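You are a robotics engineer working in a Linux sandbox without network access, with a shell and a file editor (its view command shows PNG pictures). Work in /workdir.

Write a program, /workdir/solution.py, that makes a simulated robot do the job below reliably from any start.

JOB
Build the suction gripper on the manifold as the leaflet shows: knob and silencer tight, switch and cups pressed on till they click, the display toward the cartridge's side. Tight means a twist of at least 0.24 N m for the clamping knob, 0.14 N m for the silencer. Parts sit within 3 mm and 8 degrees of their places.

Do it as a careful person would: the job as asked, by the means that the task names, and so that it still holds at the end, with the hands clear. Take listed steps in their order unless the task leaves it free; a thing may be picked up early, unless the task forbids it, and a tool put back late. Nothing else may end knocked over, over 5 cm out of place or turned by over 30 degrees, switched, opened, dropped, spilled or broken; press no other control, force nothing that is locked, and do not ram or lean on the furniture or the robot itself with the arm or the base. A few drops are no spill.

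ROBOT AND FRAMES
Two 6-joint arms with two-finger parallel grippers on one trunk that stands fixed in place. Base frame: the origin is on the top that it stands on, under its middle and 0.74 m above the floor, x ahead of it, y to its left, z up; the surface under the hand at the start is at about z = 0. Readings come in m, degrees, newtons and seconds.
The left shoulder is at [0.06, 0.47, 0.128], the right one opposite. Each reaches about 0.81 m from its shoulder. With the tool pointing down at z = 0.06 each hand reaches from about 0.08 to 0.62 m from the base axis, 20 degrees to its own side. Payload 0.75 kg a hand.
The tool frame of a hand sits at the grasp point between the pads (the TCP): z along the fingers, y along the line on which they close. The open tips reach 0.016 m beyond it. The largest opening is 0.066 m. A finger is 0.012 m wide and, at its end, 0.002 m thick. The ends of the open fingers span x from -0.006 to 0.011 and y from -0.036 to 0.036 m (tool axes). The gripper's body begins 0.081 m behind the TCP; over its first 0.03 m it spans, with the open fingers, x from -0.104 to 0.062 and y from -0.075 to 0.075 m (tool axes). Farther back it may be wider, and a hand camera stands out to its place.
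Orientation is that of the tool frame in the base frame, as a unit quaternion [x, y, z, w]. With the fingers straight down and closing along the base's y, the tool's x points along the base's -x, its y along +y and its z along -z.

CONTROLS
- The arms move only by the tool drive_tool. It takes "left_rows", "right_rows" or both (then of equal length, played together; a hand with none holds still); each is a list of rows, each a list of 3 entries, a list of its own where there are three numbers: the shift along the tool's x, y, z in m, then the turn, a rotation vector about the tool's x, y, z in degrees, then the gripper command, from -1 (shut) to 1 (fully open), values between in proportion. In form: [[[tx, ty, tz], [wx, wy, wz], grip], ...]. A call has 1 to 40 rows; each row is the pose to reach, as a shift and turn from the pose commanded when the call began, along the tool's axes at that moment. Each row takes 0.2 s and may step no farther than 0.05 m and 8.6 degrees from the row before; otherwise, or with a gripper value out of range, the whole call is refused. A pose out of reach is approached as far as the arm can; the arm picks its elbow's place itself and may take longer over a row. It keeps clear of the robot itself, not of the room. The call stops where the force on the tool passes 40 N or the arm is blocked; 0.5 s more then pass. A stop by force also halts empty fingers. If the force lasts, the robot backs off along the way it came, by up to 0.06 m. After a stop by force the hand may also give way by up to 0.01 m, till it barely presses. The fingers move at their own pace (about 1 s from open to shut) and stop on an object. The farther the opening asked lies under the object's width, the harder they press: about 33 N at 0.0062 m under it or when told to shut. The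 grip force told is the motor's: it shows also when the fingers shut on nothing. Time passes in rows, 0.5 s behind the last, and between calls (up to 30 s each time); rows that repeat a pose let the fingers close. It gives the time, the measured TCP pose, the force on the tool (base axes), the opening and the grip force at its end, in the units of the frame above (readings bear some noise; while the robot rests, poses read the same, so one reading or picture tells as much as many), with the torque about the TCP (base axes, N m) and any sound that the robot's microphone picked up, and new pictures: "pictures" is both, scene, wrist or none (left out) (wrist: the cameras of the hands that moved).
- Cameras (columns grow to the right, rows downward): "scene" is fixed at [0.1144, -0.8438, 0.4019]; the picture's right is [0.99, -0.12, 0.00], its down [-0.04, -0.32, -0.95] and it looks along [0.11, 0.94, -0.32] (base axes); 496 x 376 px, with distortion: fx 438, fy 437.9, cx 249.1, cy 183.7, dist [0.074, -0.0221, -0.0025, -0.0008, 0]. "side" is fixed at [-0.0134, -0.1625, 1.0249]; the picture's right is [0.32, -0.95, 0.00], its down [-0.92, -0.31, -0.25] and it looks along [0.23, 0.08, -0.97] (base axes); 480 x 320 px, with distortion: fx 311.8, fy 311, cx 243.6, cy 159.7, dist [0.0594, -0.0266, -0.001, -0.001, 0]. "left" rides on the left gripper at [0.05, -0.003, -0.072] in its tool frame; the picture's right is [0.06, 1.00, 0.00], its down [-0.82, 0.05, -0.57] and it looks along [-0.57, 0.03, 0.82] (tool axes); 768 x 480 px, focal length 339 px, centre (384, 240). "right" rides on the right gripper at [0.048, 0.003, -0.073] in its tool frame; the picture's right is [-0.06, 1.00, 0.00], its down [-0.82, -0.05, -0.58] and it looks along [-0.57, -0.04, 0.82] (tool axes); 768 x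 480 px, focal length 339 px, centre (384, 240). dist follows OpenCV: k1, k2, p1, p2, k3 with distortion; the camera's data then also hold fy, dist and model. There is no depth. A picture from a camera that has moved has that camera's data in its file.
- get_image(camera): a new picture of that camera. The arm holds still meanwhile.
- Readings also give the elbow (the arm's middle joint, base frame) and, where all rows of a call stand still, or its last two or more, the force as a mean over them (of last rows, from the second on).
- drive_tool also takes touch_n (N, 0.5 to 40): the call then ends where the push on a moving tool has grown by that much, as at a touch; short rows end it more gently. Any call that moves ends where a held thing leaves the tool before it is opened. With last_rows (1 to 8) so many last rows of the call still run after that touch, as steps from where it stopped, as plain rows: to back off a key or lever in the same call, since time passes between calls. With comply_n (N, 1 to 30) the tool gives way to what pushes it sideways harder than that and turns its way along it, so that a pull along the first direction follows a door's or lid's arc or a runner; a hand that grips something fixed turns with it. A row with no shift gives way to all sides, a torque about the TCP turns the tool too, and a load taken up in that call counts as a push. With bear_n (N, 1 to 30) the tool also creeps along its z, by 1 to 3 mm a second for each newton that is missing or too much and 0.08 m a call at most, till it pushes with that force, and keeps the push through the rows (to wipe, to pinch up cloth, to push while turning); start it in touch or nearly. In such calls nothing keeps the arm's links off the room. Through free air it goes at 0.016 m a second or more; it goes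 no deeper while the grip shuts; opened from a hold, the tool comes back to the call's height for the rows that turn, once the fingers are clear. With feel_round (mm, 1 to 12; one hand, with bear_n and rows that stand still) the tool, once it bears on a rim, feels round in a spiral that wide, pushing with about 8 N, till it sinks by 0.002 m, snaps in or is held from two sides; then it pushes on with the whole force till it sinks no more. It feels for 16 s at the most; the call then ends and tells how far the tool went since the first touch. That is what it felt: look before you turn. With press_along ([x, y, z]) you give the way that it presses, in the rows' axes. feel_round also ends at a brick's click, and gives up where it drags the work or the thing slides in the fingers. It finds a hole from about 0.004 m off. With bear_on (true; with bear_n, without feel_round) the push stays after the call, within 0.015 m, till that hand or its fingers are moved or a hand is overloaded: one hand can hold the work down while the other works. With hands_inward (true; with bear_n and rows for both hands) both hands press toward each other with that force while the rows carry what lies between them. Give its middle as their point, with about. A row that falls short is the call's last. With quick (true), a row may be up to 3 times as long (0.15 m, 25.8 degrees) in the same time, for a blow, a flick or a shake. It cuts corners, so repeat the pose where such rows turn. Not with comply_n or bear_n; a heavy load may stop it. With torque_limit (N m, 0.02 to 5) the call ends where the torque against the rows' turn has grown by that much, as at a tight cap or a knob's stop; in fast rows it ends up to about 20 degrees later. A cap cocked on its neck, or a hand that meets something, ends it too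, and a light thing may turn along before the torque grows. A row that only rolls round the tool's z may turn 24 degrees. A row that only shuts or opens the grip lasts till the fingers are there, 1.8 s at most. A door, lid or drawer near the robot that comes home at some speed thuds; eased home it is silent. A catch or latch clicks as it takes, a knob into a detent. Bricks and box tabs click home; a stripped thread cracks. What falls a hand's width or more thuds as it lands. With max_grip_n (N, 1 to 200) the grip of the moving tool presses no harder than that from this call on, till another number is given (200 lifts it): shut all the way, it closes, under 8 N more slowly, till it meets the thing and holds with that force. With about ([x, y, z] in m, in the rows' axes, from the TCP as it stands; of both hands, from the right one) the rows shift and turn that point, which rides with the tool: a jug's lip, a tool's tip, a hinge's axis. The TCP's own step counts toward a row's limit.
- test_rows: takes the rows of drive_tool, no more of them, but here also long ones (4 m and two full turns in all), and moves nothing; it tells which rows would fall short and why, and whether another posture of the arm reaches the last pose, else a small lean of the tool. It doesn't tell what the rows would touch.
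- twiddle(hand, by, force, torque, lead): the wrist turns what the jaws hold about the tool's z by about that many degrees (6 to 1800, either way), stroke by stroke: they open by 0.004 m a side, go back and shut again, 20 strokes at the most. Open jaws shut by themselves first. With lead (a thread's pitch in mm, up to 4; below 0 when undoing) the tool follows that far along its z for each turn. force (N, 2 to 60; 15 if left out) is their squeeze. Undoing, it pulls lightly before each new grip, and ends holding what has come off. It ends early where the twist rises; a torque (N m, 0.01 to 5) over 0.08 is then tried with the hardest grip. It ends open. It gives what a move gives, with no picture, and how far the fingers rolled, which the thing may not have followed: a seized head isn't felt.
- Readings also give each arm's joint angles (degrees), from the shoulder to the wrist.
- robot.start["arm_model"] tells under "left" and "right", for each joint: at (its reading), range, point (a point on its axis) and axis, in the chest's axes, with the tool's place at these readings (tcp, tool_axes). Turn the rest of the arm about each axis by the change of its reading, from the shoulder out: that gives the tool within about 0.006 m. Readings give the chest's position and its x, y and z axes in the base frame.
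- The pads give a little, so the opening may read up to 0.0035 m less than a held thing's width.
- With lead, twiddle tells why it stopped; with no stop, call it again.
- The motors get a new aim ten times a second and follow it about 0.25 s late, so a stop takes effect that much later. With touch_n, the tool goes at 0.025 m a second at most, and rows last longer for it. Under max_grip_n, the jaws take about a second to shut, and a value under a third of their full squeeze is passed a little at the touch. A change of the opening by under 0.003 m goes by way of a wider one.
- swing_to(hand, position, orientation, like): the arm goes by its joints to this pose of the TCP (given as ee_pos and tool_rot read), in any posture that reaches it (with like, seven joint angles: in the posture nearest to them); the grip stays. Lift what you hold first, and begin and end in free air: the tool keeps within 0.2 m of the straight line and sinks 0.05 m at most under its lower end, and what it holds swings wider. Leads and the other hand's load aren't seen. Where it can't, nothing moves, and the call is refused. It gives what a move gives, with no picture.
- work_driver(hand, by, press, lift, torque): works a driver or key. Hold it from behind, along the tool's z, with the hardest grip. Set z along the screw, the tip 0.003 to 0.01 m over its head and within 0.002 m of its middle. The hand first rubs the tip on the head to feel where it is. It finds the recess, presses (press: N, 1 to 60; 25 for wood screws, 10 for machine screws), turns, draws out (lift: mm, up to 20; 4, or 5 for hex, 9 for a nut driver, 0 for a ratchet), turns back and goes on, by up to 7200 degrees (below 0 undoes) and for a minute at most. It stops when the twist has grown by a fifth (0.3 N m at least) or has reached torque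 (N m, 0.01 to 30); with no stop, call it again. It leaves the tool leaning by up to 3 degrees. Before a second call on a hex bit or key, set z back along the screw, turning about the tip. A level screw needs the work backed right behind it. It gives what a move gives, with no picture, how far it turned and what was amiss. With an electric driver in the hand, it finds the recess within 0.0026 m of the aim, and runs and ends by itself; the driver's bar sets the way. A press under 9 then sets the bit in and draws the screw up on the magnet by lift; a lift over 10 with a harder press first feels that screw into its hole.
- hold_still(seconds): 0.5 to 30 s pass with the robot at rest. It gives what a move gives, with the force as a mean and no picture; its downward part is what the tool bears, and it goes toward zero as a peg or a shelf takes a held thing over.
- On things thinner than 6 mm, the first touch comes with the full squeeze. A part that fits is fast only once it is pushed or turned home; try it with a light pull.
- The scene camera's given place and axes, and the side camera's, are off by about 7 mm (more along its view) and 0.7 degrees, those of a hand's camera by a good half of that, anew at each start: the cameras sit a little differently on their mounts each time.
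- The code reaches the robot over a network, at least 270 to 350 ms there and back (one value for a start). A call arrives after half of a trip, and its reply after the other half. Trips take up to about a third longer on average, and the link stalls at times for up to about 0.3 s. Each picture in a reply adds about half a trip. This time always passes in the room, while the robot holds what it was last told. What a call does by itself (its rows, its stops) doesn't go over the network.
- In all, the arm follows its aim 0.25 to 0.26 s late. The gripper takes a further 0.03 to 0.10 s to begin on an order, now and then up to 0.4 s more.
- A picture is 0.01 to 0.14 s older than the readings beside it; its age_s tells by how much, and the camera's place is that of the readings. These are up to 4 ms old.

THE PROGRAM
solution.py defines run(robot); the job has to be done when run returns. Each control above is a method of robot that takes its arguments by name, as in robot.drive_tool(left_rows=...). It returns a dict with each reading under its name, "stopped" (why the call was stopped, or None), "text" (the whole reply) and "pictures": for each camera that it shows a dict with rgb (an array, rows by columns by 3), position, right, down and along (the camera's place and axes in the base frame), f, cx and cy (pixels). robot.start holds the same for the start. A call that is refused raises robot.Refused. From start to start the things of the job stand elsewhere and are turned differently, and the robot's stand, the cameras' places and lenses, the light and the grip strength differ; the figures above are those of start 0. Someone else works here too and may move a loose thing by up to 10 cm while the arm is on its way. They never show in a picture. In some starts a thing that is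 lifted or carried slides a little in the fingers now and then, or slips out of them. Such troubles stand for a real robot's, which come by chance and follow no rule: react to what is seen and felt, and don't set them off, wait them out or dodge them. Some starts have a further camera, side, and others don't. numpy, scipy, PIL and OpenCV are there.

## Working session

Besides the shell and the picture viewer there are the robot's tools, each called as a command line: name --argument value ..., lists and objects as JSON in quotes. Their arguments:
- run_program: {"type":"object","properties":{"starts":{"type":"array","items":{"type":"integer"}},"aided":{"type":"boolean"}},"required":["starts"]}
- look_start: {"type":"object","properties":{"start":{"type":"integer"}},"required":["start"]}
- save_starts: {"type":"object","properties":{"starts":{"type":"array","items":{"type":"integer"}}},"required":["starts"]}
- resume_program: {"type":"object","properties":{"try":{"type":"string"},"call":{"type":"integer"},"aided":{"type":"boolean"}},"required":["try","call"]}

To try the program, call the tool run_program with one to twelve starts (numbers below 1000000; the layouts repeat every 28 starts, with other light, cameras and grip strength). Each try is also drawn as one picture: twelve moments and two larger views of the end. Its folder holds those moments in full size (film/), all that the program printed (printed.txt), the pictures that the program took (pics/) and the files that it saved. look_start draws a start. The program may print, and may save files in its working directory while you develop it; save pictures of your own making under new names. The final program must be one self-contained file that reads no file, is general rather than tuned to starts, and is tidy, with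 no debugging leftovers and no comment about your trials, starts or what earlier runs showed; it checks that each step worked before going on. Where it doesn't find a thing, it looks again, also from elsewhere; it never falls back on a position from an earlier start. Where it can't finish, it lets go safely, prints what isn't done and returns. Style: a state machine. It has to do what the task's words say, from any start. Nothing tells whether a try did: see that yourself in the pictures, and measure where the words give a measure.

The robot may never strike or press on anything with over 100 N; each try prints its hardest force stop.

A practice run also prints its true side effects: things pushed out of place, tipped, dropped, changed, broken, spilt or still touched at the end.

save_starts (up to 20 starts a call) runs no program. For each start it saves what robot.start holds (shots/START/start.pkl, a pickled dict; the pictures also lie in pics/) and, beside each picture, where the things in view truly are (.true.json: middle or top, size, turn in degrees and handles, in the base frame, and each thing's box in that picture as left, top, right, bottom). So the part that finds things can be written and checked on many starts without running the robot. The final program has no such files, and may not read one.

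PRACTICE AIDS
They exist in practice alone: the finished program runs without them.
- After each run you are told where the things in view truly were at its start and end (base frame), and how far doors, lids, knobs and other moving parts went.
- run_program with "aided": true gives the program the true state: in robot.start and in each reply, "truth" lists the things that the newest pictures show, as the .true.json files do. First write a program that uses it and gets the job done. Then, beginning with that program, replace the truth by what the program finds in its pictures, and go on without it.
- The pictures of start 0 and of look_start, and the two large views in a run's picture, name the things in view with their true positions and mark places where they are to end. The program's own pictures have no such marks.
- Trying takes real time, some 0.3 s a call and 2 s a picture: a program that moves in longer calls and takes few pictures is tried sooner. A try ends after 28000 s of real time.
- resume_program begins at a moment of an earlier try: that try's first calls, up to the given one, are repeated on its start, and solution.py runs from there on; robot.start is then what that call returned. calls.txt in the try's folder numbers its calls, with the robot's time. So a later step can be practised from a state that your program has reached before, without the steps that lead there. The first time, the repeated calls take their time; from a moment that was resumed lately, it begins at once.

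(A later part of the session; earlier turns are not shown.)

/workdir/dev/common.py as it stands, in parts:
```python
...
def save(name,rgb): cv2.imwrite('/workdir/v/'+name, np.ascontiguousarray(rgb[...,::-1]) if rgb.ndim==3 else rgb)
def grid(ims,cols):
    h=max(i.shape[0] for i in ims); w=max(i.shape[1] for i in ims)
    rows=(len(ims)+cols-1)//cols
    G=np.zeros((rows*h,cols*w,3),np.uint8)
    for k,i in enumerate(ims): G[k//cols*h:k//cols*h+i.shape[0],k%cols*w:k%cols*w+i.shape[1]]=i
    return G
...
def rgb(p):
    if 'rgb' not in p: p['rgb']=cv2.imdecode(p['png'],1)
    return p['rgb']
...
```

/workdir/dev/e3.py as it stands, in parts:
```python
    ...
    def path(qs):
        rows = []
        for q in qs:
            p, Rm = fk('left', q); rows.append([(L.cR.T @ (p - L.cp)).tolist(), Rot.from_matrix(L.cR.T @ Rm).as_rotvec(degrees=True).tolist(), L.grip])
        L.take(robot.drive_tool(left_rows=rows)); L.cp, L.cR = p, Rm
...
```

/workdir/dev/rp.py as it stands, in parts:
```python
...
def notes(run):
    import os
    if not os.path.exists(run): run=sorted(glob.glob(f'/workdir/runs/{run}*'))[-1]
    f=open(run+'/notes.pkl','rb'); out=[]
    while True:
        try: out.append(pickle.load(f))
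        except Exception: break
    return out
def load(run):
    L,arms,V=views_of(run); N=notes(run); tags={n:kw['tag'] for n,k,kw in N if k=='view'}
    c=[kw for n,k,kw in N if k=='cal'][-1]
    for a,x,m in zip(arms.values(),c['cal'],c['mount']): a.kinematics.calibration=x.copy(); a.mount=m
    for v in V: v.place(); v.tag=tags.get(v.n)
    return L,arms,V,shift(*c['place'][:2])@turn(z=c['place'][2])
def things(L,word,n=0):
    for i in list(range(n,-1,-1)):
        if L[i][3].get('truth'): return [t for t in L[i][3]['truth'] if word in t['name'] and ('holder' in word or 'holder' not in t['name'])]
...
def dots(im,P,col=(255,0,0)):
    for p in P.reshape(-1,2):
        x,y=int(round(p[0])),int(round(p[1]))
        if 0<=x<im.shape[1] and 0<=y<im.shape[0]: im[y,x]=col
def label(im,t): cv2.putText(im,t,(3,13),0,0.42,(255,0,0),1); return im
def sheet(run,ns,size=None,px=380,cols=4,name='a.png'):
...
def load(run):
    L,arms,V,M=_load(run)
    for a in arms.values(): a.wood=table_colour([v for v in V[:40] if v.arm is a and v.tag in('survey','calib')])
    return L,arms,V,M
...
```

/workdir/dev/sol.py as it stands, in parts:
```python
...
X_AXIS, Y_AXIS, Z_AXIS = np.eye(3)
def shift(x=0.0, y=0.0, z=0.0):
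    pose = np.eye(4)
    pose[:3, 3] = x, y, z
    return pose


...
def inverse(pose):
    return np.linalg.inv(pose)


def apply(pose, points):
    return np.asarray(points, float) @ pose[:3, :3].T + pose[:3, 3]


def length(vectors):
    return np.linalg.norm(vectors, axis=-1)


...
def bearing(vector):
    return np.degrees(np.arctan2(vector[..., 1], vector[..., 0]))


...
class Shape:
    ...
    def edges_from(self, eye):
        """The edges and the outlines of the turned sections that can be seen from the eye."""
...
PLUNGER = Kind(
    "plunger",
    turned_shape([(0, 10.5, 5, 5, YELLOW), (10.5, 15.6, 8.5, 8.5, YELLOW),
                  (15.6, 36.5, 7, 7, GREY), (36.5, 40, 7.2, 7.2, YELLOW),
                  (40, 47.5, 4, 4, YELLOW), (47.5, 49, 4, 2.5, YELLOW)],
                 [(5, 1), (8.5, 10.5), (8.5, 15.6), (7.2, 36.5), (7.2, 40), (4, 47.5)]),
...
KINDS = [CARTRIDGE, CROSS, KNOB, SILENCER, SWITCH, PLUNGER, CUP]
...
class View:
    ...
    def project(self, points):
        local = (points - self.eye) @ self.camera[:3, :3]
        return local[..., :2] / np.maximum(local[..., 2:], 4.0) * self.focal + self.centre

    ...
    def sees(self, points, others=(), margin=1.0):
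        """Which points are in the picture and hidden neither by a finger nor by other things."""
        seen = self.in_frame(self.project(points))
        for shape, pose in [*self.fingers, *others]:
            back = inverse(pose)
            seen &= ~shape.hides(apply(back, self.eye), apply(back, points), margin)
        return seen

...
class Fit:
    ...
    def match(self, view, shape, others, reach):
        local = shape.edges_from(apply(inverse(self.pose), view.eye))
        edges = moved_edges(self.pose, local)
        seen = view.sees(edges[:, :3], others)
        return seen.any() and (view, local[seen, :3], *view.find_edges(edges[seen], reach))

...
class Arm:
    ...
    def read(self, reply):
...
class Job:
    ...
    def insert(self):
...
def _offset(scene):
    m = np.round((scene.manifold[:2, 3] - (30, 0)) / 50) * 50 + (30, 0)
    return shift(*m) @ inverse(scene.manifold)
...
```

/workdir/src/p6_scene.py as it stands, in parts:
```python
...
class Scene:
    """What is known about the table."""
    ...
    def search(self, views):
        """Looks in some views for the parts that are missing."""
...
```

```bash
cd /workdir/dev && grep -n "base" ../runs/015_start59/dbg.txt | tail -12 | cut -c1-100; cat > /tmp/s.py <<'EOF'
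import sys; sys.path.insert(0,'/workdir/dev')
from rp import *
N=[n for n,k,kw in notes('015_start59') if k=='view' and kw['tag']=='base']
print(N)
sheet('015_start59',set(N[-14:-2]),px=480,cols=3)
EOF
python3 /tmp/s.py
```

```text
784:[712 1343s] base 0.95 107 [-0.78  1.   -0.39 -0.26 -0.02  2.2 ]
790:[716 1348s] base 0.98 100 [-1.31  1.12 -0.35 -0.18 -0.04  2.22]
828:[743 1393s] base 0.97 77 [ 2.49  1.29 -0.4   0.11 -0.11  2.37]
832:[745 1396s] base 1.0 82 [ 2.69  1.36 -0.44  0.24 -0.35  2.28]
878:[784 1472s] base 0.94 68 [-1.27 -2.69 -0.16  0.06  0.04  2.38]
882:[786 1476s] base 0.99 73 [-1.12 -2.8  -0.07  0.09  0.11  2.42]
916:[808 1516s] base 0.66 40 [ 0.31  0.26 -0.61 -0.26  0.05  1.41]
920:[810 1520s] base 0.67 26 [ 0.9   0.63  0.05 -0.04  0.02  0.87]
946:[829 1560s] base 0.54 39 [ 0.14  0.91 -0.39 -0.2  -0.08  1.91]
951:[832 1565s] base 0.6 24 [-0.04  1.51 -0.02  0.01  0.04  0.28]
1002:[870 1642s] base 0.68 41 [ 1.06  0.32  0.07 -0.02 -0.02  0.93]
1008:[874 1648s] base 0.72 32 [ 1.03  0.74  0.02 -0.02 -0.03  0.79]
[157, 160, 192, 199, 224, 226, 439, 442, 525, 537, 566, 571, 596, 601, 643, 647, 673, 675, 712, 716, 743, 745, 784, 786, 808, 810, 829, 832, 870, 874]
```

View /workdir/v/a.png

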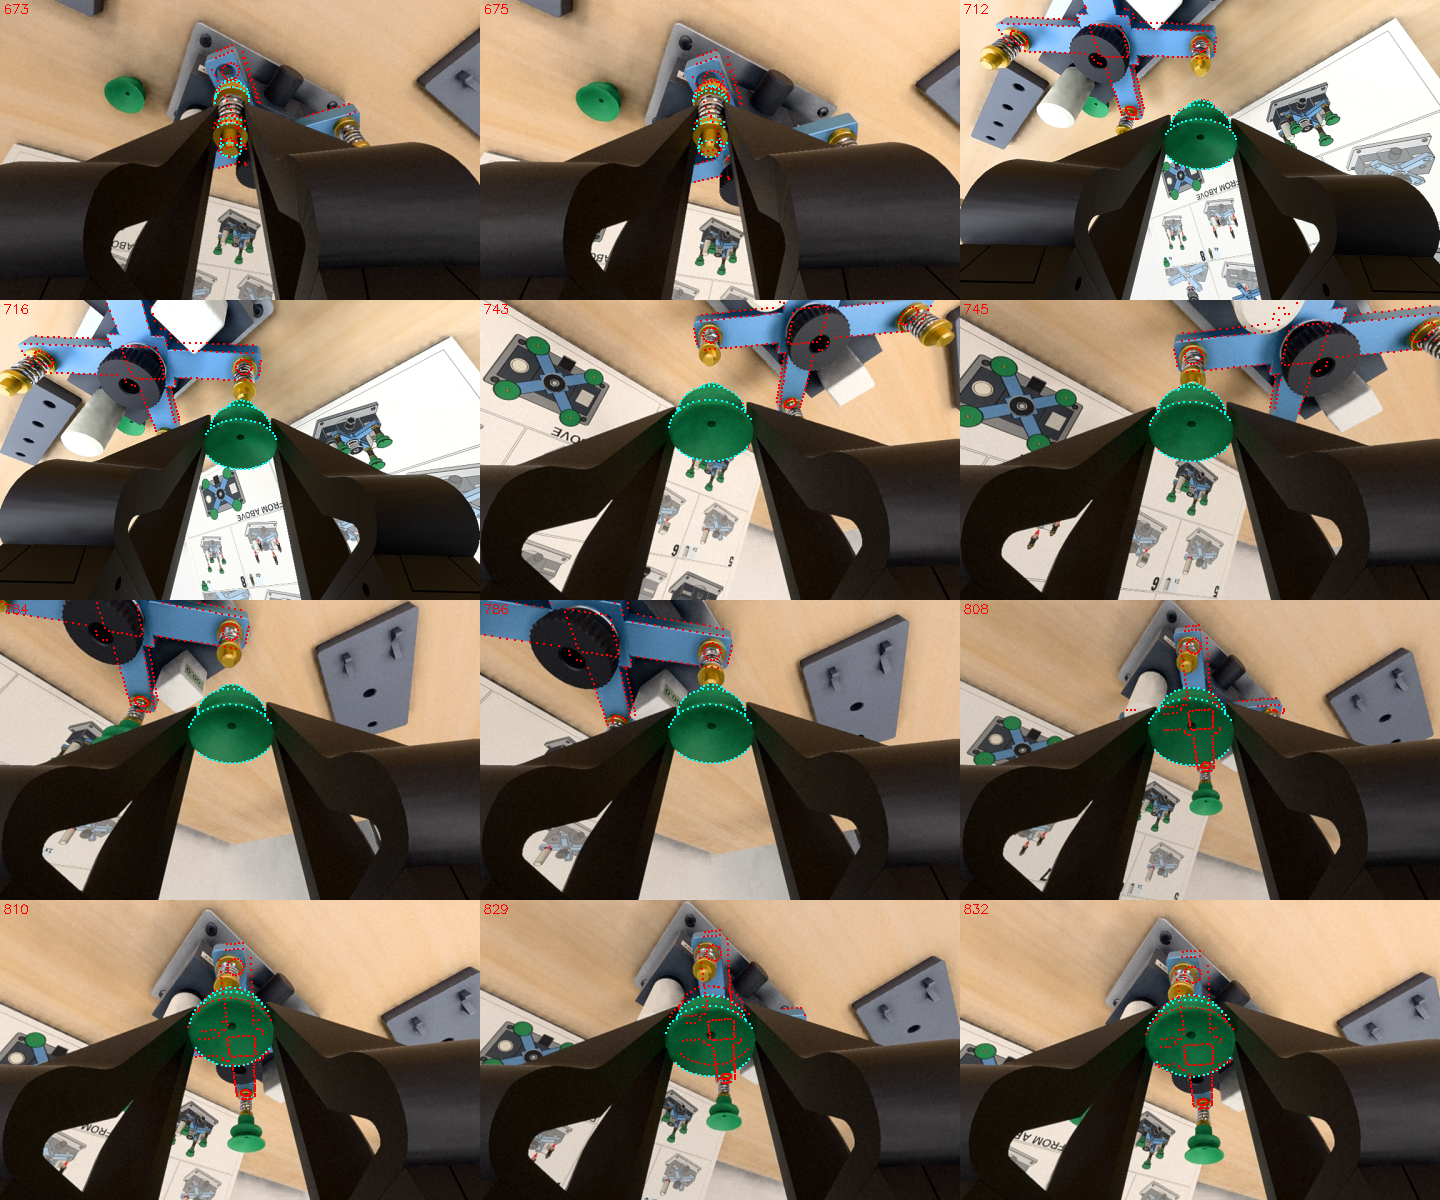

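```bash
cd /workdir/dev && cat > held.py <<'EOF'
import sys,glob,re,numpy as np,collections
np.set_printoptions(precision=2,suppress=True,linewidth=200)
Q=collections.defaultdict(list)
for d in sorted(glob.glob(f'/workdir/runs/{sys.argv[1]}*')):
    T=open(d+'/dbg.txt').read().splitlines()
    for i,l in enumerate(T):
        if 'STATE' in l and len(l.split())>4: st,k=l.split()[3:5]
        m=re.match(r'\[(\d+) \d+s\] held (\S+) (\d+) \[([^\]]*)\]',l)
        if m:
            v=np.array(m[4].split(),float); Q[k].append(float(m[2]))
            t=re.search(r'truth [a-z ]+\[([^\]]*)\]',T[i+1]); e=np.array(t[1].split(),float) if t else np.zeros(3)
            if abs(v[:3]).max()>1.6 or abs(v[3:5]).max()>2 or abs(e[2])>2.5 or float(m[2])<.5: print(d[-7:],st,k,l[:135],'|',T[i+1].split('truth')[-1][:60] if t else '')
for k,q in Q.items(): print(k,len(q),np.percentile(q,[0,5,25,50,75,100]))
EOF
python3 held.py 015; python3 held.py 010 | cut -c1-230
```

```text
start56 grasp knob [181 400s] held 0.43 115 [-0.59  0.04  0.13  0.16 -0.64  0.03] slid 0.94 0.58 [-1.19  0.01  0.73  0.42 -1.65  0.02] open 34.7 |  knob [-1.   0.1 -1. ] yaw -107.0 tilt 0 mine 1.34
start56 align knob [184 407s] held 0.46 115 [-0.    0.   -0.01  0.14  0.03  0.02] slid 0.86 0.49 [-0.06 -0.02  0.05  0.09 -3.02  0.01] open 34.7 |  knob [ 0.  -0.1 -0.2] yaw -91.0 tilt 0 mine 1.49
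start56 grasp cup [550 1118s] held 0.78 71 [-1.9   0.08 -1.14  0.15 -0.36 -0.23] slid 0.95 0.84 [-1.91  0.11 -1.18  0.31 -0.22 -0.2 ] open 30.4 |  cup [-0.7 -0.5 -1.1] yaw 20.0 tilt 0 mine 0.07
start57 grasp cartridge [155 356s] held 0.84 80 [-1.89  0.02  0.42 -0.24 -0.15 -2.54] slid 0.88 0.84 [-1.97  0.02  0.53 -0.59 -0.23 -2.37] open 20.7 |  cartridge [ 0.2 -1.4 -1.1] yaw 27.0 tilt 9 mine 86.18
start57 align cross [207 451s] held 0.26 195 [ 0.19  0.44  0.08  0.2  -0.15 -0.28] slid 0.59 0.48 [ -3.09   1.7   -3.07  -0.34 -12.88  -0.47] open 19.6 |  cross plate [-4.   1.5  6.7] yaw 45.0 tilt 7 mine 12.81
start57 align cross [214 460s] held 0.34 184 [ 1.07 -1.    0.01 -0.49 -0.06  0.28] slid 0.67 0.56 [ 2.19 -2.28  0.47  0.58  1.55 -0.04] open 19.6 |  cross plate [-0.9  1.9  3.3] yaw 45.0 tilt 12 mine 2.4
start57 align knob [263 556s] held 0.49 118 [-0.13 -0.    0.13 -0.   -0.36 -0.  ] slid 0.92 0.48 [ 0.86 -0.01 -0.74 -0.13 -6.14 -0.01] open 34.3 |  knob [-0.2  0.5 -0.4] yaw -81.0 tilt 0 mine 0.21
start57 grasp silencer [336 710s] held 0.85 126 [ 0.84  0.13 -0.31 -2.15  0.17  1.72] slid 0.65 0.85 [ 0.87  0.13 -0.36 -2.36  0.13  0.68] open 23.7 |  silencer [-0.6  0.7 -1.3] yaw 71.0 tilt 2 mine 2.32
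start57 grasp plunger [601 1192s] held 0.47 77 [-0.35 -0.15  0.64 -0.11 -0.33  0.18] slid 0.65 0.69 [-3.68 -0.2  -1.23 -0.32  2.64  0.16] open 11.3 |  plunger [ 0.7 -4.1  3.3] yaw -85.0 tilt 1 mine 2.63
start57 align plunger [607 1204s] held 0.6 75 [-0.07  0.2  -0.15  0.22  0.07 -0.44] slid 0.66 0.73 [ 1.09  0.18 -1.59  0.17 -2.51 -0.14] open 11.3 |  plunger [-2.8 -1.4  2.6] yaw -145.0 tilt 3 mine 0.12
start57 grasp cup [657 1295s] held 0.82 69 [-0.64  0.25 -1.89 -0.1  -1.13  0.2 ] slid 0.93 0.79 [-0.79  0.2  -2.04 -0.31  0.13  0.19] open 29.9 |  cup [1.3 0.5 0.6] yaw -5.0 tilt 0 mine 0.9
start58 align cartridge [139 326s] held 0.58 83 [ 1.91 -0.32 -0.87 -0.03 -0.12 -0.72] slid 0.92 0.87 [ 0.54 -0.02  3.02 -0.06 -3.34 -0.41] open 20.4 |  cartridge [-1.7  0.  -0.1] yaw -90.0 tilt 14 mine 93.39
start58 grasp plunger [431 901s] held 0.64 83 [ 0.06 -0.08 -1.97  0.16  0.18 -0.58] slid 0.58 0.74 [-1.26 -0.19 -0.72  0.25  0.94 -0.32] open 11.2 |  plunger [-2.1 -1.9  0.6] yaw -152.0 tilt 1 mine 0.55
start58 grasp cup [483 996s] held 0.93 67 [ 1.74  0.12 -0.46 -0.09  0.46  0.07] slid 0.95 0.62 [ 1.32  0.15  1.13 -0.15 -6.39 -0.  ] open 30.3 |  cup [-1.2  0.3 -0.8] yaw 49.0 tilt 0 mine 0.12
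start59 grasp plunger [110 274s] held 0.27 78 [-0.13 -0.07 -0.53 -0.05 -0.09  0.09] slid 0.34 0.44 [ -4.45  -0.26  -3.06  -0.12 -15.65  -0.01] open 11.2 |  plunger [-7.5  0.4  1. ] yaw -36.0 tilt 0 mine 15.83
start59 set_down plunger [113 282s] held 0.33 54 [-0.2  -0.21  0.1   0.16 -0.15  0.01] slid 0.68 0.81 [ 5.15  0.13  6.35 -0.05 12.94  0.02] open 11.4 |  plunger [-0.2 -1.3  1.2] yaw 40.0 tilt 13 mine 13.01
start59 grasp plunger [130 315s] held 0.45 81 [-0.15  0.27 -0.18  0.12 -0.53 -0.31] slid 0.64 0.69 [-2.69  0.49  0.53  0.41  3.26 -0.44] open 11.3 |  plunger [-3.6  3.2  2.3] yaw -14.0 tilt 0 mine 3.24
start59 grasp cartridge [154 360s] held 0.72 79 [ 1.67  0.07 -1.07  0.01  0.09  0.23] slid 0.93 0.89 [ 1.02  0.1   0.6   0.01 -6.96  0.1 ] open 20.5 |  cartridge [-4.4 -2.5  0.8] yaw 12.0 tilt 79 mine 86.13
start59 grasp switch [522 1016s] held 0.77 79 [ 0.7   0.07  0.05 -0.28 -0.26  0.08] slid 0.93 0.77 [-1.02 -0.3   2.43 -1.1   3.27 -0.31] open 26.9 |  switch [-0.4 -1.8  2.8] yaw -171.0 tilt 1 mine 0.88
start59 grasp plunger [640 1208s] held 0.85 75 [ 0.06  0.26  0.43  0.63  0.01 -0.53] slid 0.66 0.87 [-0.08  0.27  0.71  0.81  0.2  -0.26] open 11.3 |  plunger [ 0.8 -0.   2.6] yaw -44.0 tilt 0 mine 0.32
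start59 align cup [829 1560s] held 0.32 58 [ 0.87 -0.11 -0.13 -0.08 -0.26  0.09] slid 0.93 0.81 [-1.21 -0.31 -4.99  1.36 -2.19 -0.42] open 29.0 |  cup [-0.2  0.  -0.9] yaw -66.0 tilt 2 mine 2.76
start60 grasp cartridge [120 289s] held 0.29 70 [-0.73 -0.15  0.05  0.11  0.14  0.71] slid 0.76 0.45 [ 0.95 -0.69  3.07 -0.38 -7.66 -0.99] open 20.7 |  cartridge [ 2.   1.3 -0.9] yaw 102.0 tilt 11 mine 93.91
start60 align cartridge [124 301s] held 0.45 73 [-0.48  0.04  0.68 -0.01  0.19 -0.13] slid 0.89 0.65 [ 2.08  0.35 -5.28  0.5   7.64  1.34] open 20.7 |  cartridge [ 1.8 -0.7 -1. ] yaw -93.0 tilt 12 mine 82.38
start60 grasp knob [182 408s] held 0.49 118 [-0.75  0.11 -0.52 -0.07 -0.69  0.  ] slid 0.93 0.57 [-1.78  0.09  0.46  0.38 -2.92  0.05] open 33.9 |  knob [-0.5 -0.2  0.1] yaw 19.0 tilt 0 mine 1.01
start60 align knob [185 416s] held 0.42 117 [-0.98 -0.03  1.82  0.3  -0.07  0.05] slid 0.86 0.42 [ 0.38  0.03  0.66  0.5  -0.82  0.02] open 33.9 |  knob [-0.5 -0.2  1.1] yaw -12.0 tilt 2 mine 1.16
start60 align knob [188 420s] held 0.43 117 [-0.2  -0.04  0.2   0.21 -0.47  0.01] slid 0.88 0.4 [ 1.11  0.08 -0.84  0.55 -7.05  0.13] open 33.9 |  knob [-0.9 -0.1  0.9] yaw -12.0 tilt 3 mine 0.5
start60 grasp silencer [265 585s] held 0.79 127 [ 2.07 -0.32 -1.    0.43  0.32 -0.01] slid 0.78 0.78 [ 2.09 -0.32 -1.05  0.45  0.32 -0.  ] open 23.4 |  silencer [-0.3  0.6 -0.7] yaw 18.0 tilt 0 mine 0.21
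start60 grasp switch [339 751s] held 0.67 79 [ 2.26 -0.46 -0.55 -0.5   0.69 -0.23] slid 0.57 0.49 [-1.17  0.04  4.75 -0.18 11.56  0.09] open 26.9 |  switch [-0.5  1.2  0.2] yaw 94.0 tilt 1 mine 0.73
start60 grasp plunger [365 801s] held 0.41 66 [-0.69 -0.26  0.28  0.2  -0.53 -0.18] slid 0.64 0.73 [ 1.75 -0.35  0.1  -0.29  0.49  0.08] open 10.9 |  plunger [-0.7  1.3  1.6] yaw 12.0 tilt 0 mine 0.51
start60 grasp plunger [421 902s] held 0.33 70 [-0.35 -0.35  1.95 -0.09 -1.47  0.07] slid 0.64 0.89 [ 1.67 -0.51  0.07  0.07  0.58 -0.05] open 11.3 |  plunger [0.2 1.4 1. ] yaw 118.0 tilt 0 mine 0.6
start60 grasp cup [474 1001s] held 0.9 59 [ 2.01 -0.35 -0.36 -0.02  0.13  0.02] slid 0.93 0.9 [ 2.06 -0.36 -0.47 -0.04  0.25 -0.03] open 30.4 |  cup [-1.   0.2 -0.9] yaw 162.0 tilt 0 mine 0.09
start60 grasp cup [499 1048s] held 0.75 66 [-0.39 -0.05 -1.68  0.08 -0.08 -0.06] slid 0.94 0.78 [-0.33 -0.05 -1.76  0.08 -0.01 -0.03] open 30.0 |  cup [-0.9  0.  -1. ] yaw 157.0 tilt 0 mine 0.31
start60 align cup [581 1201s] held 0.42 63 [-0.4  -0.19  1.15 -0.13  0.46  0.16] slid 0.91 0.83 [ 0.37 -0.03 -0.69  0.36  5.67 -0.19] open 29.3 |  cup [ 0.1  0.1 -0.5] yaw -91.0 tilt 8 mine 5.98
start61 set_down plunger [114 278s] held 0.47 59 [-0.51  0.01  0.05  0.36 -0.46  0.02] slid 0.6 0.8 [ 0.28  0.1   3.86  0.72 -0.4   0.  ] open 11.5 |  plunger [ 0.1 -2.  -0.1] yaw 25.0 tilt 1 mine 0.95
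start61 grasp switch [463 918s] held 0.73 75 [ 1.48  0.21 -1.96  0.45 -0.63 -0.78] slid 0.73 0.5 [ 3.31  0.06 -2.58 -0.06 -5.63  0.02] open 26.9 |  switch [-0.1 -0.9 -0.5] yaw -164.0 tilt 90 mine 89.59
start62 grasp plunger [486 986s] held 0.47 80 [-1.28  0.47  0.66 -0.02 -0.27  0.05] slid 0.67 0.77 [ 1.47  0.19  0.69 -0.16  0.86  0.14] open 11.2 |  plunger [0.  3.1 1.1] yaw 51.0 tilt 1 mine 1.01
start62 grasp cup [516 1036s] held 0.9 92 [ 1.94  0.07 -0.29  0.15  0.86 -0.5 ] slid 0.94 0.89 [ 2.    0.07 -0.38  0.26  0.96 -0.34] open 30.7 |  cup [ 1.2 -0.8 -1.8] yaw -128.0 tilt 1 mine 0.8
start63 grasp plunger [136 332s] held 0.52 60 [ 0.15 -0.03  0.77  0.17 -1.17  0.  ] slid 0.64 0.76 [ 0.99  0.06  0.3  -0.07  0.86  0.01] open 11.3 |  plunger [-1.5 -0.8  2.6] yaw -45.0 tilt 0 mine 0.5
start63 grasp plunger [154 366s] held 0.69 59 [ 0.83 -0.31 -1.29 -0.04 -1.53 -0.16] slid 0.79 0.46 [ 1.94  0.51 -4.37  0.91 12.63  1.2 ] open 11.5 |  plunger [ 0.1 -0.5  4.6] yaw 148.0 tilt 2 mine 1.37
start63 grasp cartridge [194 442s] held 0.75 80 [-2.1   0.05  0.06 -0.04  0.1  -0.64] slid 0.91 0.74 [-2.12  0.04  0.09 -0.11  0.09 -0.62] open 20.6 |  cartridge [-1.  -0.   0.5] yaw 121.0 tilt 12 mine 85.69
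start63 grasp knob [255 543s] held 0.49 118 [-0.13 -0.01 -0.52 -0.21 -0.18 -0.02] slid 0.85 0.43 [-3.22  0.05  1.9  -0.71  5.32  0.12] open 33.8 |  knob [-0.5 -0.3 -0.8] yaw 90.0 tilt 0 mine 0.7
start63 align knob [258 550s] held 0.49 118 [-1.1  -0.04  0.99  0.42  0.2   0.03] slid 0.9 0.44 [-0.4  -0.05  0.53 -0.17 -6.03 -0.03] open 33.8 |  knob [-0.3  0.8  0.3] yaw 75.0 tilt 0 mine 0.61
start63 grasp switch [427 889s] held 0.69 79 [ 0.11  0.08 -1.66  0.36 -0.81 -1.44] slid 0.41 0.51 [-2.41  0.71  0.84  0.17  5.95 -1.51] open 26.9 |  switch [-0.4  1.2  0.9] yaw -58.0 tilt 0 mine 0.19
start63 grasp plunger [454 932s] held 0.4 72 [-0.22 -0.09  0.7  -0.39 -0.43  0.31] slid 0.68 0.73 [-1.87 -0.03 -0.46 -0.7  -0.1   0.21] open 11.3 |  plunger [-0.9  1.4  2.1] yaw 19.0 tilt 1 mine 1.18
start63 grasp plunger [510 1026s] held 0.44 70 [-1.4  -0.17  1.8  -0.09 -0.84  0.07] slid 0.74 0.7 [-1.45 -0.09  3.43 -0.46  4.52  0.18] open 11.3 |  plunger [ 1.  -4.1  4.3] yaw 170.0 tilt 0 mine 3.63
start63 align plunger [513 1033s] held 0.65 74 [ 0.16  0.01 -0.11 -0.23 -0.28  0.33] slid 0.65 0.7 [ 0.32 -0.02 -0.44 -0.41 -0.61  0.19] open 11.3 |  plunger [-2.6 -2.9  3.9] yaw 110.0 tilt 4 mine 1.28
start63 align plunger [515 1037s] held 0.66 74 [ 0.19  0.01 -0.25 -0.08  0.13  0.09] slid 0.66 0.72 [ 0.05  0.02 -0.07 -0.16  0.06  0.05] open 11.3 |  plunger [-2.2 -3.4  4.4] yaw 111.0 tilt 4 mine 0.2
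start63 grasp plunger [534 1066s] held 0.44 70 [-0.47 -0.29  0.59  0.24 -1.25 -0.2 ] slid 0.72 0.66 [-0.79 -0.49  2.26 -0.56  7.49  0.31] open 11.3 |  plunger [ 3.1 -4.6  6.4] yaw 13.0 tilt 1 mine 7.02
start63 align plunger [537 1074s] held 0.48 77 [ 0.02 -0.04 -0.45 -0.35  0.06  0.58] slid 0.67 0.73 [ 3.89  0.46 -5.64  0.72 -5.84 -0.27] open 11.3 |  plunger [-1.3 -1.2  1.4] yaw -74.0 tilt 7 mine 5.98
start63 align cup [687 1323s] held 0.42 65 [ 1.57  0.04 -2.93  0.09  0.18 -0.07] slid 0.93 0.81 [ 0.47  0.15 -3.38 -0.79  7.07  0.42] open 28.8 |  cup [ 0.  -0.5 -0.5] yaw -29.0 tilt 9 mine 7.84
start64 grasp knob [140 318s] held 0.2 114 [-1.3  -0.04 -0.28 -0.   -0.03 -0.  ] slid 0.92 0.62 [-2.35  0.09 -3.6  -0.26 -2.78 -0.03] open 33.1 |  knob [ 0.  -1.3  1.6] yaw -162.0 tilt 0 mine 3.54
start64 grasp switch [405 830s] held 0.83 79 [ 0.48 -0.13 -1.62 -0.84 -0.59  0.66] slid 0.64 0.84 [ 0.58 -0.1  -1.73 -1.11 -1.21  0.58] open 27.0 |  switch [ 1.1 -0.1  0.6] yaw 160.0 tilt 1 mine 1.24
start64 grasp plunger [517 1013s] held 0.45 73 [-0.44  0.44  0.82 -0.28 -0.51  0.22] slid 0.68 0.73 [-0.03  0.25  1.33 -0.05  4.41  0.  ] open 11.2 |  plunger [-1.1 -3.7  3.3] yaw 34.0 tilt 1 mine 3.45
start64 align plunger [520 1020s] held 0.68 75 [ 0.18  0.11 -0.36  0.09 -0.21 -0.11] slid 0.68 0.68 [ 0.25  0.13 -0.52  0.04 -0.52 -0.03] open 11.2 |  plunger [-3.7 -1.9  2.7] yaw -11.0 tilt 4 mine 0.43
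start65 align knob [197 411s] held 0.46 117 [ 0.15 -0.03 -0.08 -0.13 -0.69  0.  ] slid 0.89 0.54 [ 0.78 -0.06 -0.53 -0.18 -6.98 -0.04] open 34.7 |  knob [-1.5  0.4 -0.4] yaw 177.0 tilt 1 mine 0.57
start65 grasp plunger [423 837s] held 0.4 76 [-0.43  0.04  1.26 -0.1  -0.91  0.18] slid 0.64 0.68 [-2.71  0.3   0.86  0.51  2.99 -0.35] open 11.2 |  plunger [-2.  -3.1  3.9] yaw -101.0 tilt 0 mine 3.0
start65 align plunger [426 844s] held 0.69 77 [ 0.67  0.   -0.72 -0.1   0.15  0.22] slid 0.61 0.67 [ 0.64 -0.03 -0.72 -0.17  0.17  0.14] open 11.2 |  plunger [-2.4 -0.1  2.6] yaw -147.0 tilt 4 mine 0.84
start65 grasp plunger [482 934s] held 0.76 73 [-0.52  0.21 -1.11 -0.25  0.21  0.2 ] slid 0.61 0.76 [-2.44  0.36  1.66  0.05  3.33 -0.02] open 11.2 |  plunger [-3.3  1.   3.2] yaw 29.0 tilt 0 mine 0.46
start65 grasp cup [511 987s] held 0.91 90 [ 0.02 -0.44 -1.1   0.03  0.14 -0.1 ] slid 0.96 0.9 [ 0.05 -0.45 -1.15  0.05  0.15 -0.06] open 30.4 |  cup [ 0.4 -1.2 -2.9] yaw 47.0 tilt 0 mine 0.69
start66 grasp cup [134 338s] held 0.88 57 [-0.77 -0.03 -2.07  0.15 -0.05  0.01] slid 0.94 0.87 [-0.72 -0.03 -2.17  0.24  0.07  0.  ] open 30.2 |  cup [-0.4 -0.7 -1.1] yaw 176.0 tilt 0 mine 0.11
start66 set_down plunger [158 386s] held 0.56 53 [-0.59  0.13 -0.57  0.17 -0.3   0.29] slid 0.38 0.73 [-3.27  0.01  3.48  0.35  5.73  0.15] open 11.3 |  plunger [-0.7 -3.2  4.2] yaw -125.0 tilt 3 mine 5.4
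start66 grasp plunger [176 420s] held 0.72 62 [ 0.34  0.31 -1.74  0.08  0.89 -0.  ] slid 0.66 0.83 [ 0.96  0.25 -2.93  0.04  0.75 -0.  ] open 11.0 |  plunger [-1.8  1.7  3.9] yaw -50.0 tilt 0 mine 0.95
start66 grasp cross [234 522s] held 0.42 193 [1.62 0.14 0.3  0.5  1.37 0.26] slid 0.57 0.53 [ -2.08  -1.26   1.88   0.11 -15.47   0.56] open 19.4 |  cross plate [-0.7  0.  -2.3] yaw -64.0 tilt 0 mine 0.97
start67 grasp knob [202 420s] held 0.64 118 [-1.15  0.02 -2.16  0.34 -0.4   0.01] slid 0.94 0.67 [-2.14  0.1  -1.2   0.17 -1.81  0.01] open 33.8 |  knob [-0.6  0.4 -0.6] yaw -117.0 tilt 0 mine 1.26
start67 grasp knob [223 462s] held 0.7 117 [ 1.83  0.18  1.47  0.03 -0.45  0.  ] slid 0.92 0.69 [ 1.76  0.18  1.56  0.08 -0.61 -0.01] open 34.7 |  knob [ 0.2  1.3 -0. ] yaw -87.0 tilt 0 mine 0.34
cartridge 38 [0.29 0.56 0.77 0.84 0.87 0.96]
cross 38 [0.26 0.41 0.81 0.83 0.86 0.9 ]
knob 44 [0.2  0.43 0.51 0.55 0.6  0.72]
silencer 45 [0.79 0.84 0.86 0.89 0.91 0.95]
switch 47 [0.56 0.68 0.8  0.85 0.88 0.95]
plunger 152 [0.27 0.45 0.67 0.73 0.77 0.87]
cup 160 [0.32 0.74 0.8  0.84 0.88 0.95]
start31 grasp cup [91 224s] held 0.37 54 [-0.36  0.31 -3.41 -0.01 -0.56 -0.  ] slid 0.93 0.96 [-2.06 -0.2  -2.87 -0.28 -1.16 -0.  ] open 29.5 |  cup [ 0.5 -1.   0. ] yaw 22.0 tilt 0 mine 0.78
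start31 grasp plunger [118 274s] held 0.42 76 [-0.11 -0.26 -0.31 -0.05 -0.22  0.09] slid 0.33 0.34 [ -3.79  -0.45   0.44   0.13 -16.62  -0.08] open 11.2 |  plunger [-2.6 -0.2  1.7] yaw -35.0 tilt 0 mine 0.67
start31 grasp cartridge [165 367s] held 0.82 80 [ 0.27 -0.14 -2.73 -0.11  0.02 -1.63] slid 0.92 0.83 [ 0.34 -0.15 -2.88 -0.33  0.12 -1.57] open 20.4 |  cartridge [-1.1 -0.8  1.3] yaw 15.0 tilt 79 mine 86.26
start31 grasp knob [260 537s] held 0.14 112 [ 0.14 -0.39 -0.55  0.   -0.09  0.  ] slid 0.87 0.55 [ -3.31  -0.16  -0.82   0.41 -14.53   0.21] open 33.7 |  knob [ 2.1 -0.5  3. ] yaw -119.0 tilt 0 mine 14.41
start31 align knob [263 545s] held 0.31 94 [-0.42  0.12  2.87 -0.06 -0.02 -0.1 ] slid 0.9 0.48 [ 0.41  0.04  3.58 -0.33 12.34 -0.08] open 33.7 |  knob [-0.   0.2  1.4] yaw -29.0 tilt 3 mine 9.29
start31 align knob [266 549s] held 0.47 106 [-0.08  0.    0.05 -0.05  0.3  -0.02] slid 0.91 0.45 [-0.03 -0.01  0.01 -0.1   0.16 -0.01] open 33.7 |  knob [-0.7  0.8  1.4] yaw -29.0 tilt 3 mine 6.98
start31 align knob [277 566s] held 0.49 106 [-0.4   0.01 -0.72 -0.1  -0.17 -0.01] slid 0.91 0.52 [-0.99 -0.   -0.07 -0.42 -2.29 -0.07] open 33.7 |  knob [-0.   0.1  0.6] yaw -30.0 tilt 3 mine 8.83
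start36 grasp cup [93 233s] held 0.15 54 [-0.02 -0.3   0.21 -0.02  0.01  0.  ] slid 0.94 0.87 [-1.53  0.08 -2.45  0.01 -1.9  -0.02] open 29.6 |  cup [-0.5 -0.7 -0.3] yaw -159.0 tilt 0 mine 1.46
start36 grasp knob [142 334s] held 0.57 119 [-0.49  0.11  2.5  -0.02 -1.21 -0.02] slid 0.92 0.5 [ 0.27  0.16  1.93  0.37 -4.68  0.08] open 34.7 |  knob [-1.1 -2.7  3.2] yaw -163.0 tilt 0 mine 2.27
start36 set_down knob [145 341s] held 0.66 119 [ 0.07  0.01 -0.01  0.08 -0.71  0.  ] slid 0.91 0.54 [ 1.2   0.03 -0.92  0.1  -5.15  0.04] open 34.7 |  knob [-1.1 -2.6  2.7] yaw -163.0 tilt 2 mine 0.65
start36 align knob [273 592s] held 0.59 121 [ 0.01 -0.02  0.01 -0.11 -0.78 -0.04] slid 0.91 0.55 [ 0.19 -0.03 -0.13 -0.11 -1.73 -0.02] open 34.7 |  knob [-0.8 -2.3  2.8] yaw -178.0 tilt 1 mine 2.04
start36 align knob [280 604s] held 0.58 119 [ 0.08  0.06 -0.07  0.18 -0.48  0.05] slid 0.92 0.58 [ 0.16  0.06 -0.15  0.26 -0.86  0.04] open 34.7 |  knob [-1.2 -2.3  3.1] yaw -178.0 tilt 2 mine 1.17
start36 grasp plunger [468 1015s] held 0.49 69 [-0.49 -0.13  0.02  0.39 -0.44 -0.31] slid 0.62 0.75 [ 2.04 -0.15 -0.25  0.55  0.09 -0.16] open 11.2 |  plunger [-0.8  1.9  0.7] yaw -14.0 tilt 1 mine 0.83
start36 grasp plunger [530 1126s] held 0.39 71 [-0.38 -0.11  0.1   0.41 -0.64 -0.34] slid 0.59 0.77 [ 1.67 -0.07  0.86  0.14  0.31 -0.04] open 11.2 |  plunger [-2.   1.3  1.4] yaw 34.0 tilt 0 mine 0.59
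start36 grasp plunger [555 1173s] held 0.42 71 [-0.68 -0.01  0.83  0.73 -1.32 -0.59] slid 0.63 0.74 [-1.34  0.24 -1.78  0.41 -0.92 -0.13] open 11.2 |  plunger [-2.  -1.8  1.2] yaw 30.0 tilt 0 mine 0.52
start36 grasp cup [592 1237s] held 0.91 59 [ 1.81 -0.29  0.33 -0.04  0.23  0.03] slid 0.93 0.61 [ 1.54 -0.31  1.97 -0.15 -8.45  0.01] open 30.6 |  cup [-0.9  0.4 -1.1] yaw -129.0 tilt 0 mine 0.32
start40 grasp plunger [94 232s] held 0.72 61 [ 0.41  0.04 -0.25 -0.15  0.04 -0.  ] slid 0.63 0.68 [ 0.09  0.04 -0.57  0.03 -2.53  0.  ] open 11.0 |  plunger [-2.1 -0.1  2.8] yaw 156.0 tilt 0 mine 0.41
start47 grasp cup [91 238s] held 0.95 56 [-0.27  0.15 -1.7  -0.16  0.02 -0.  ] slid 0.93 0.95 [-0.19  0.16 -1.84 -0.27  0.18 -0.  ] open 30.1 |  cup [-0.6 -0.3 -0.9] yaw 129.0 tilt 0 mine 0.23
start47 grasp cartridge [179 414s] held 0.23 78 [-1.76 -0.34 -0.76  0.11 -0.15  1.55] slid 0.89 0.94 [-4.43  0.05 -5.97  0.6   0.26  2.15] open 20.5 |  cartridge [-0.8 -0.  -0.3] yaw -56.0 tilt 11 mine 86.1
start47 grasp knob [245 534s] held 0.61 122 [-0.96 -0.09  1.62  0.17  1.34 -0.02] slid 0.85 0.43 [ 2.1   0.18 -1.13  0.82 -5.5   0.12] open 34.7 |  knob [0.1 2.4 3.3] yaw 157.0 tilt 0 mine 0.26
start47 align knob [248 541s] held 0.54 122 [ 0.07  0.06 -0.04  0.    0.34 -0.  ] slid 0.91 0.55 [ 1.89  0.15 -1.58  0.16 -6.71  0.01] open 34.7 |  knob [-1.4  2.9  3.5] yaw -173.0 tilt 0 mine 0.47
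start51 align knob [201 438s] held 0.48 110 [-0.98  0.12  0.96  0.   -0.75  0.01] slid 0.92 0.57 [-0.21  0.03  0.38  0.18 -5.47  0.05] open 33.8 |  knob [-0.8 -2.1  2.5] yaw 132.0 tilt 1 mine 0.54
cup 24 [0.15 0.43 0.82 0.84 0.9  0.96]
plunger 22 [0.39 0.42 0.72 0.74 0.77 0.84]
cartridge 17 [0.23 0.63 0.75 0.82 0.87 0.88]
cross 16 [0.61 0.7  0.8  0.83 0.85 0.88]
knob 18 [0.14 0.28 0.49 0.54 0.59 0.66]
silencer 13 [0.71 0.71 0.83 0.84 0.86 0.89]
switch 5 [0.74 0.75 0.78 0.87 0.9  0.91]
```

```bash
cd /workdir/dev && cat > t34.py <<'EOF'
# collect all 'held' views of a batch with prior and truth
from rp import *
import pickle,sys
out=[]
for d in sorted(glob.glob(f'/workdir/runs/{sys.argv[1]}*')):
    run=d.split('/')[-1]
    L,arms,V,M=load(run); N=notes(run); byn={v.n:v for v in V}
    sc=Scene(list(arms.values())); sc.calibration.place=np.r_[M[:2,3],bearing(M[:3,0])]; off=inverse(S._offset(sc))
    for a in arms.values(): a.robot=None
    st=None
    for n,k,kw in N:
        if k=='state': st=kw['name']
        if k=='view' and kw['tag']=='held':
            nm=kw['things'][0][0]; K=[k for k in KINDS if k.name==nm][0]; mid=apply(kw['prior'],K.shape.middle)
            T=things(L,nm,n); t=min(T,key=lambda t:length(apply(off,np.array(t['centre'])*1000)-mid))
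            v=byn[n]; 
            out.append(dict(run=run,n=n,state=st,kind=nm,prior=kw['prior'],fits=[p for _,p in kw['things']],centre=apply(off,np.array(t['centre'])*1000),t=t,view=v))
    load.cache_clear()
for K in KINDS: pickle.dump([o for o in out if o['kind']==K.name],open(f'/tmp/held_{K.name[:3]}.pkl','wb'))
EOF
python3 t34.py 015; cat > /tmp/s.py <<'EOF'
import sys; sys.path.insert(0,'/workdir/dev')
from rp import *
import pickle
H=pickle.load(open('/tmp/held_plu.pkl','rb')); ims=[]
for h in H:
    if (h['run'][-2:],h['n']) in [('57',601),('57',607),('59',110),('59',130),('63',510),('63',534),('64',517),('65',423),('66',158),('63',154)]:
        v=h['view']; c=v.project(h['centre']); x0,y0=int(c[0]-50),int(c[1]-75); z=2.9
        im=cv2.resize(v.rgb[y0:y0+160,x0:x0+100],None,fx=z,fy=z,interpolation=cv2.INTER_CUBIC)
        for pose,col in ((h['fits'][1],(0,255,255)),(shift(*h['centre']-Z_AXIS*24.5),(255,0,0))):
            e=PLUNGER.shape.edges_from(apply(inverse(pose),v.eye)); P=apply(pose,e[:,:3]); P=(v.project(P[v.sees(P)])-(x0,y0)+.5)*z-.5
            for d in ((0,0),(1,0),(0,1),(1,1)): dots(im,P+d-.5,col)
        ims.append(label(im,h['run'][-2:]+':'+str(h['n'])))
save('a.png',grid(ims,5))
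EOF
python3 /tmp/s.py
```

```text
(no output)
```

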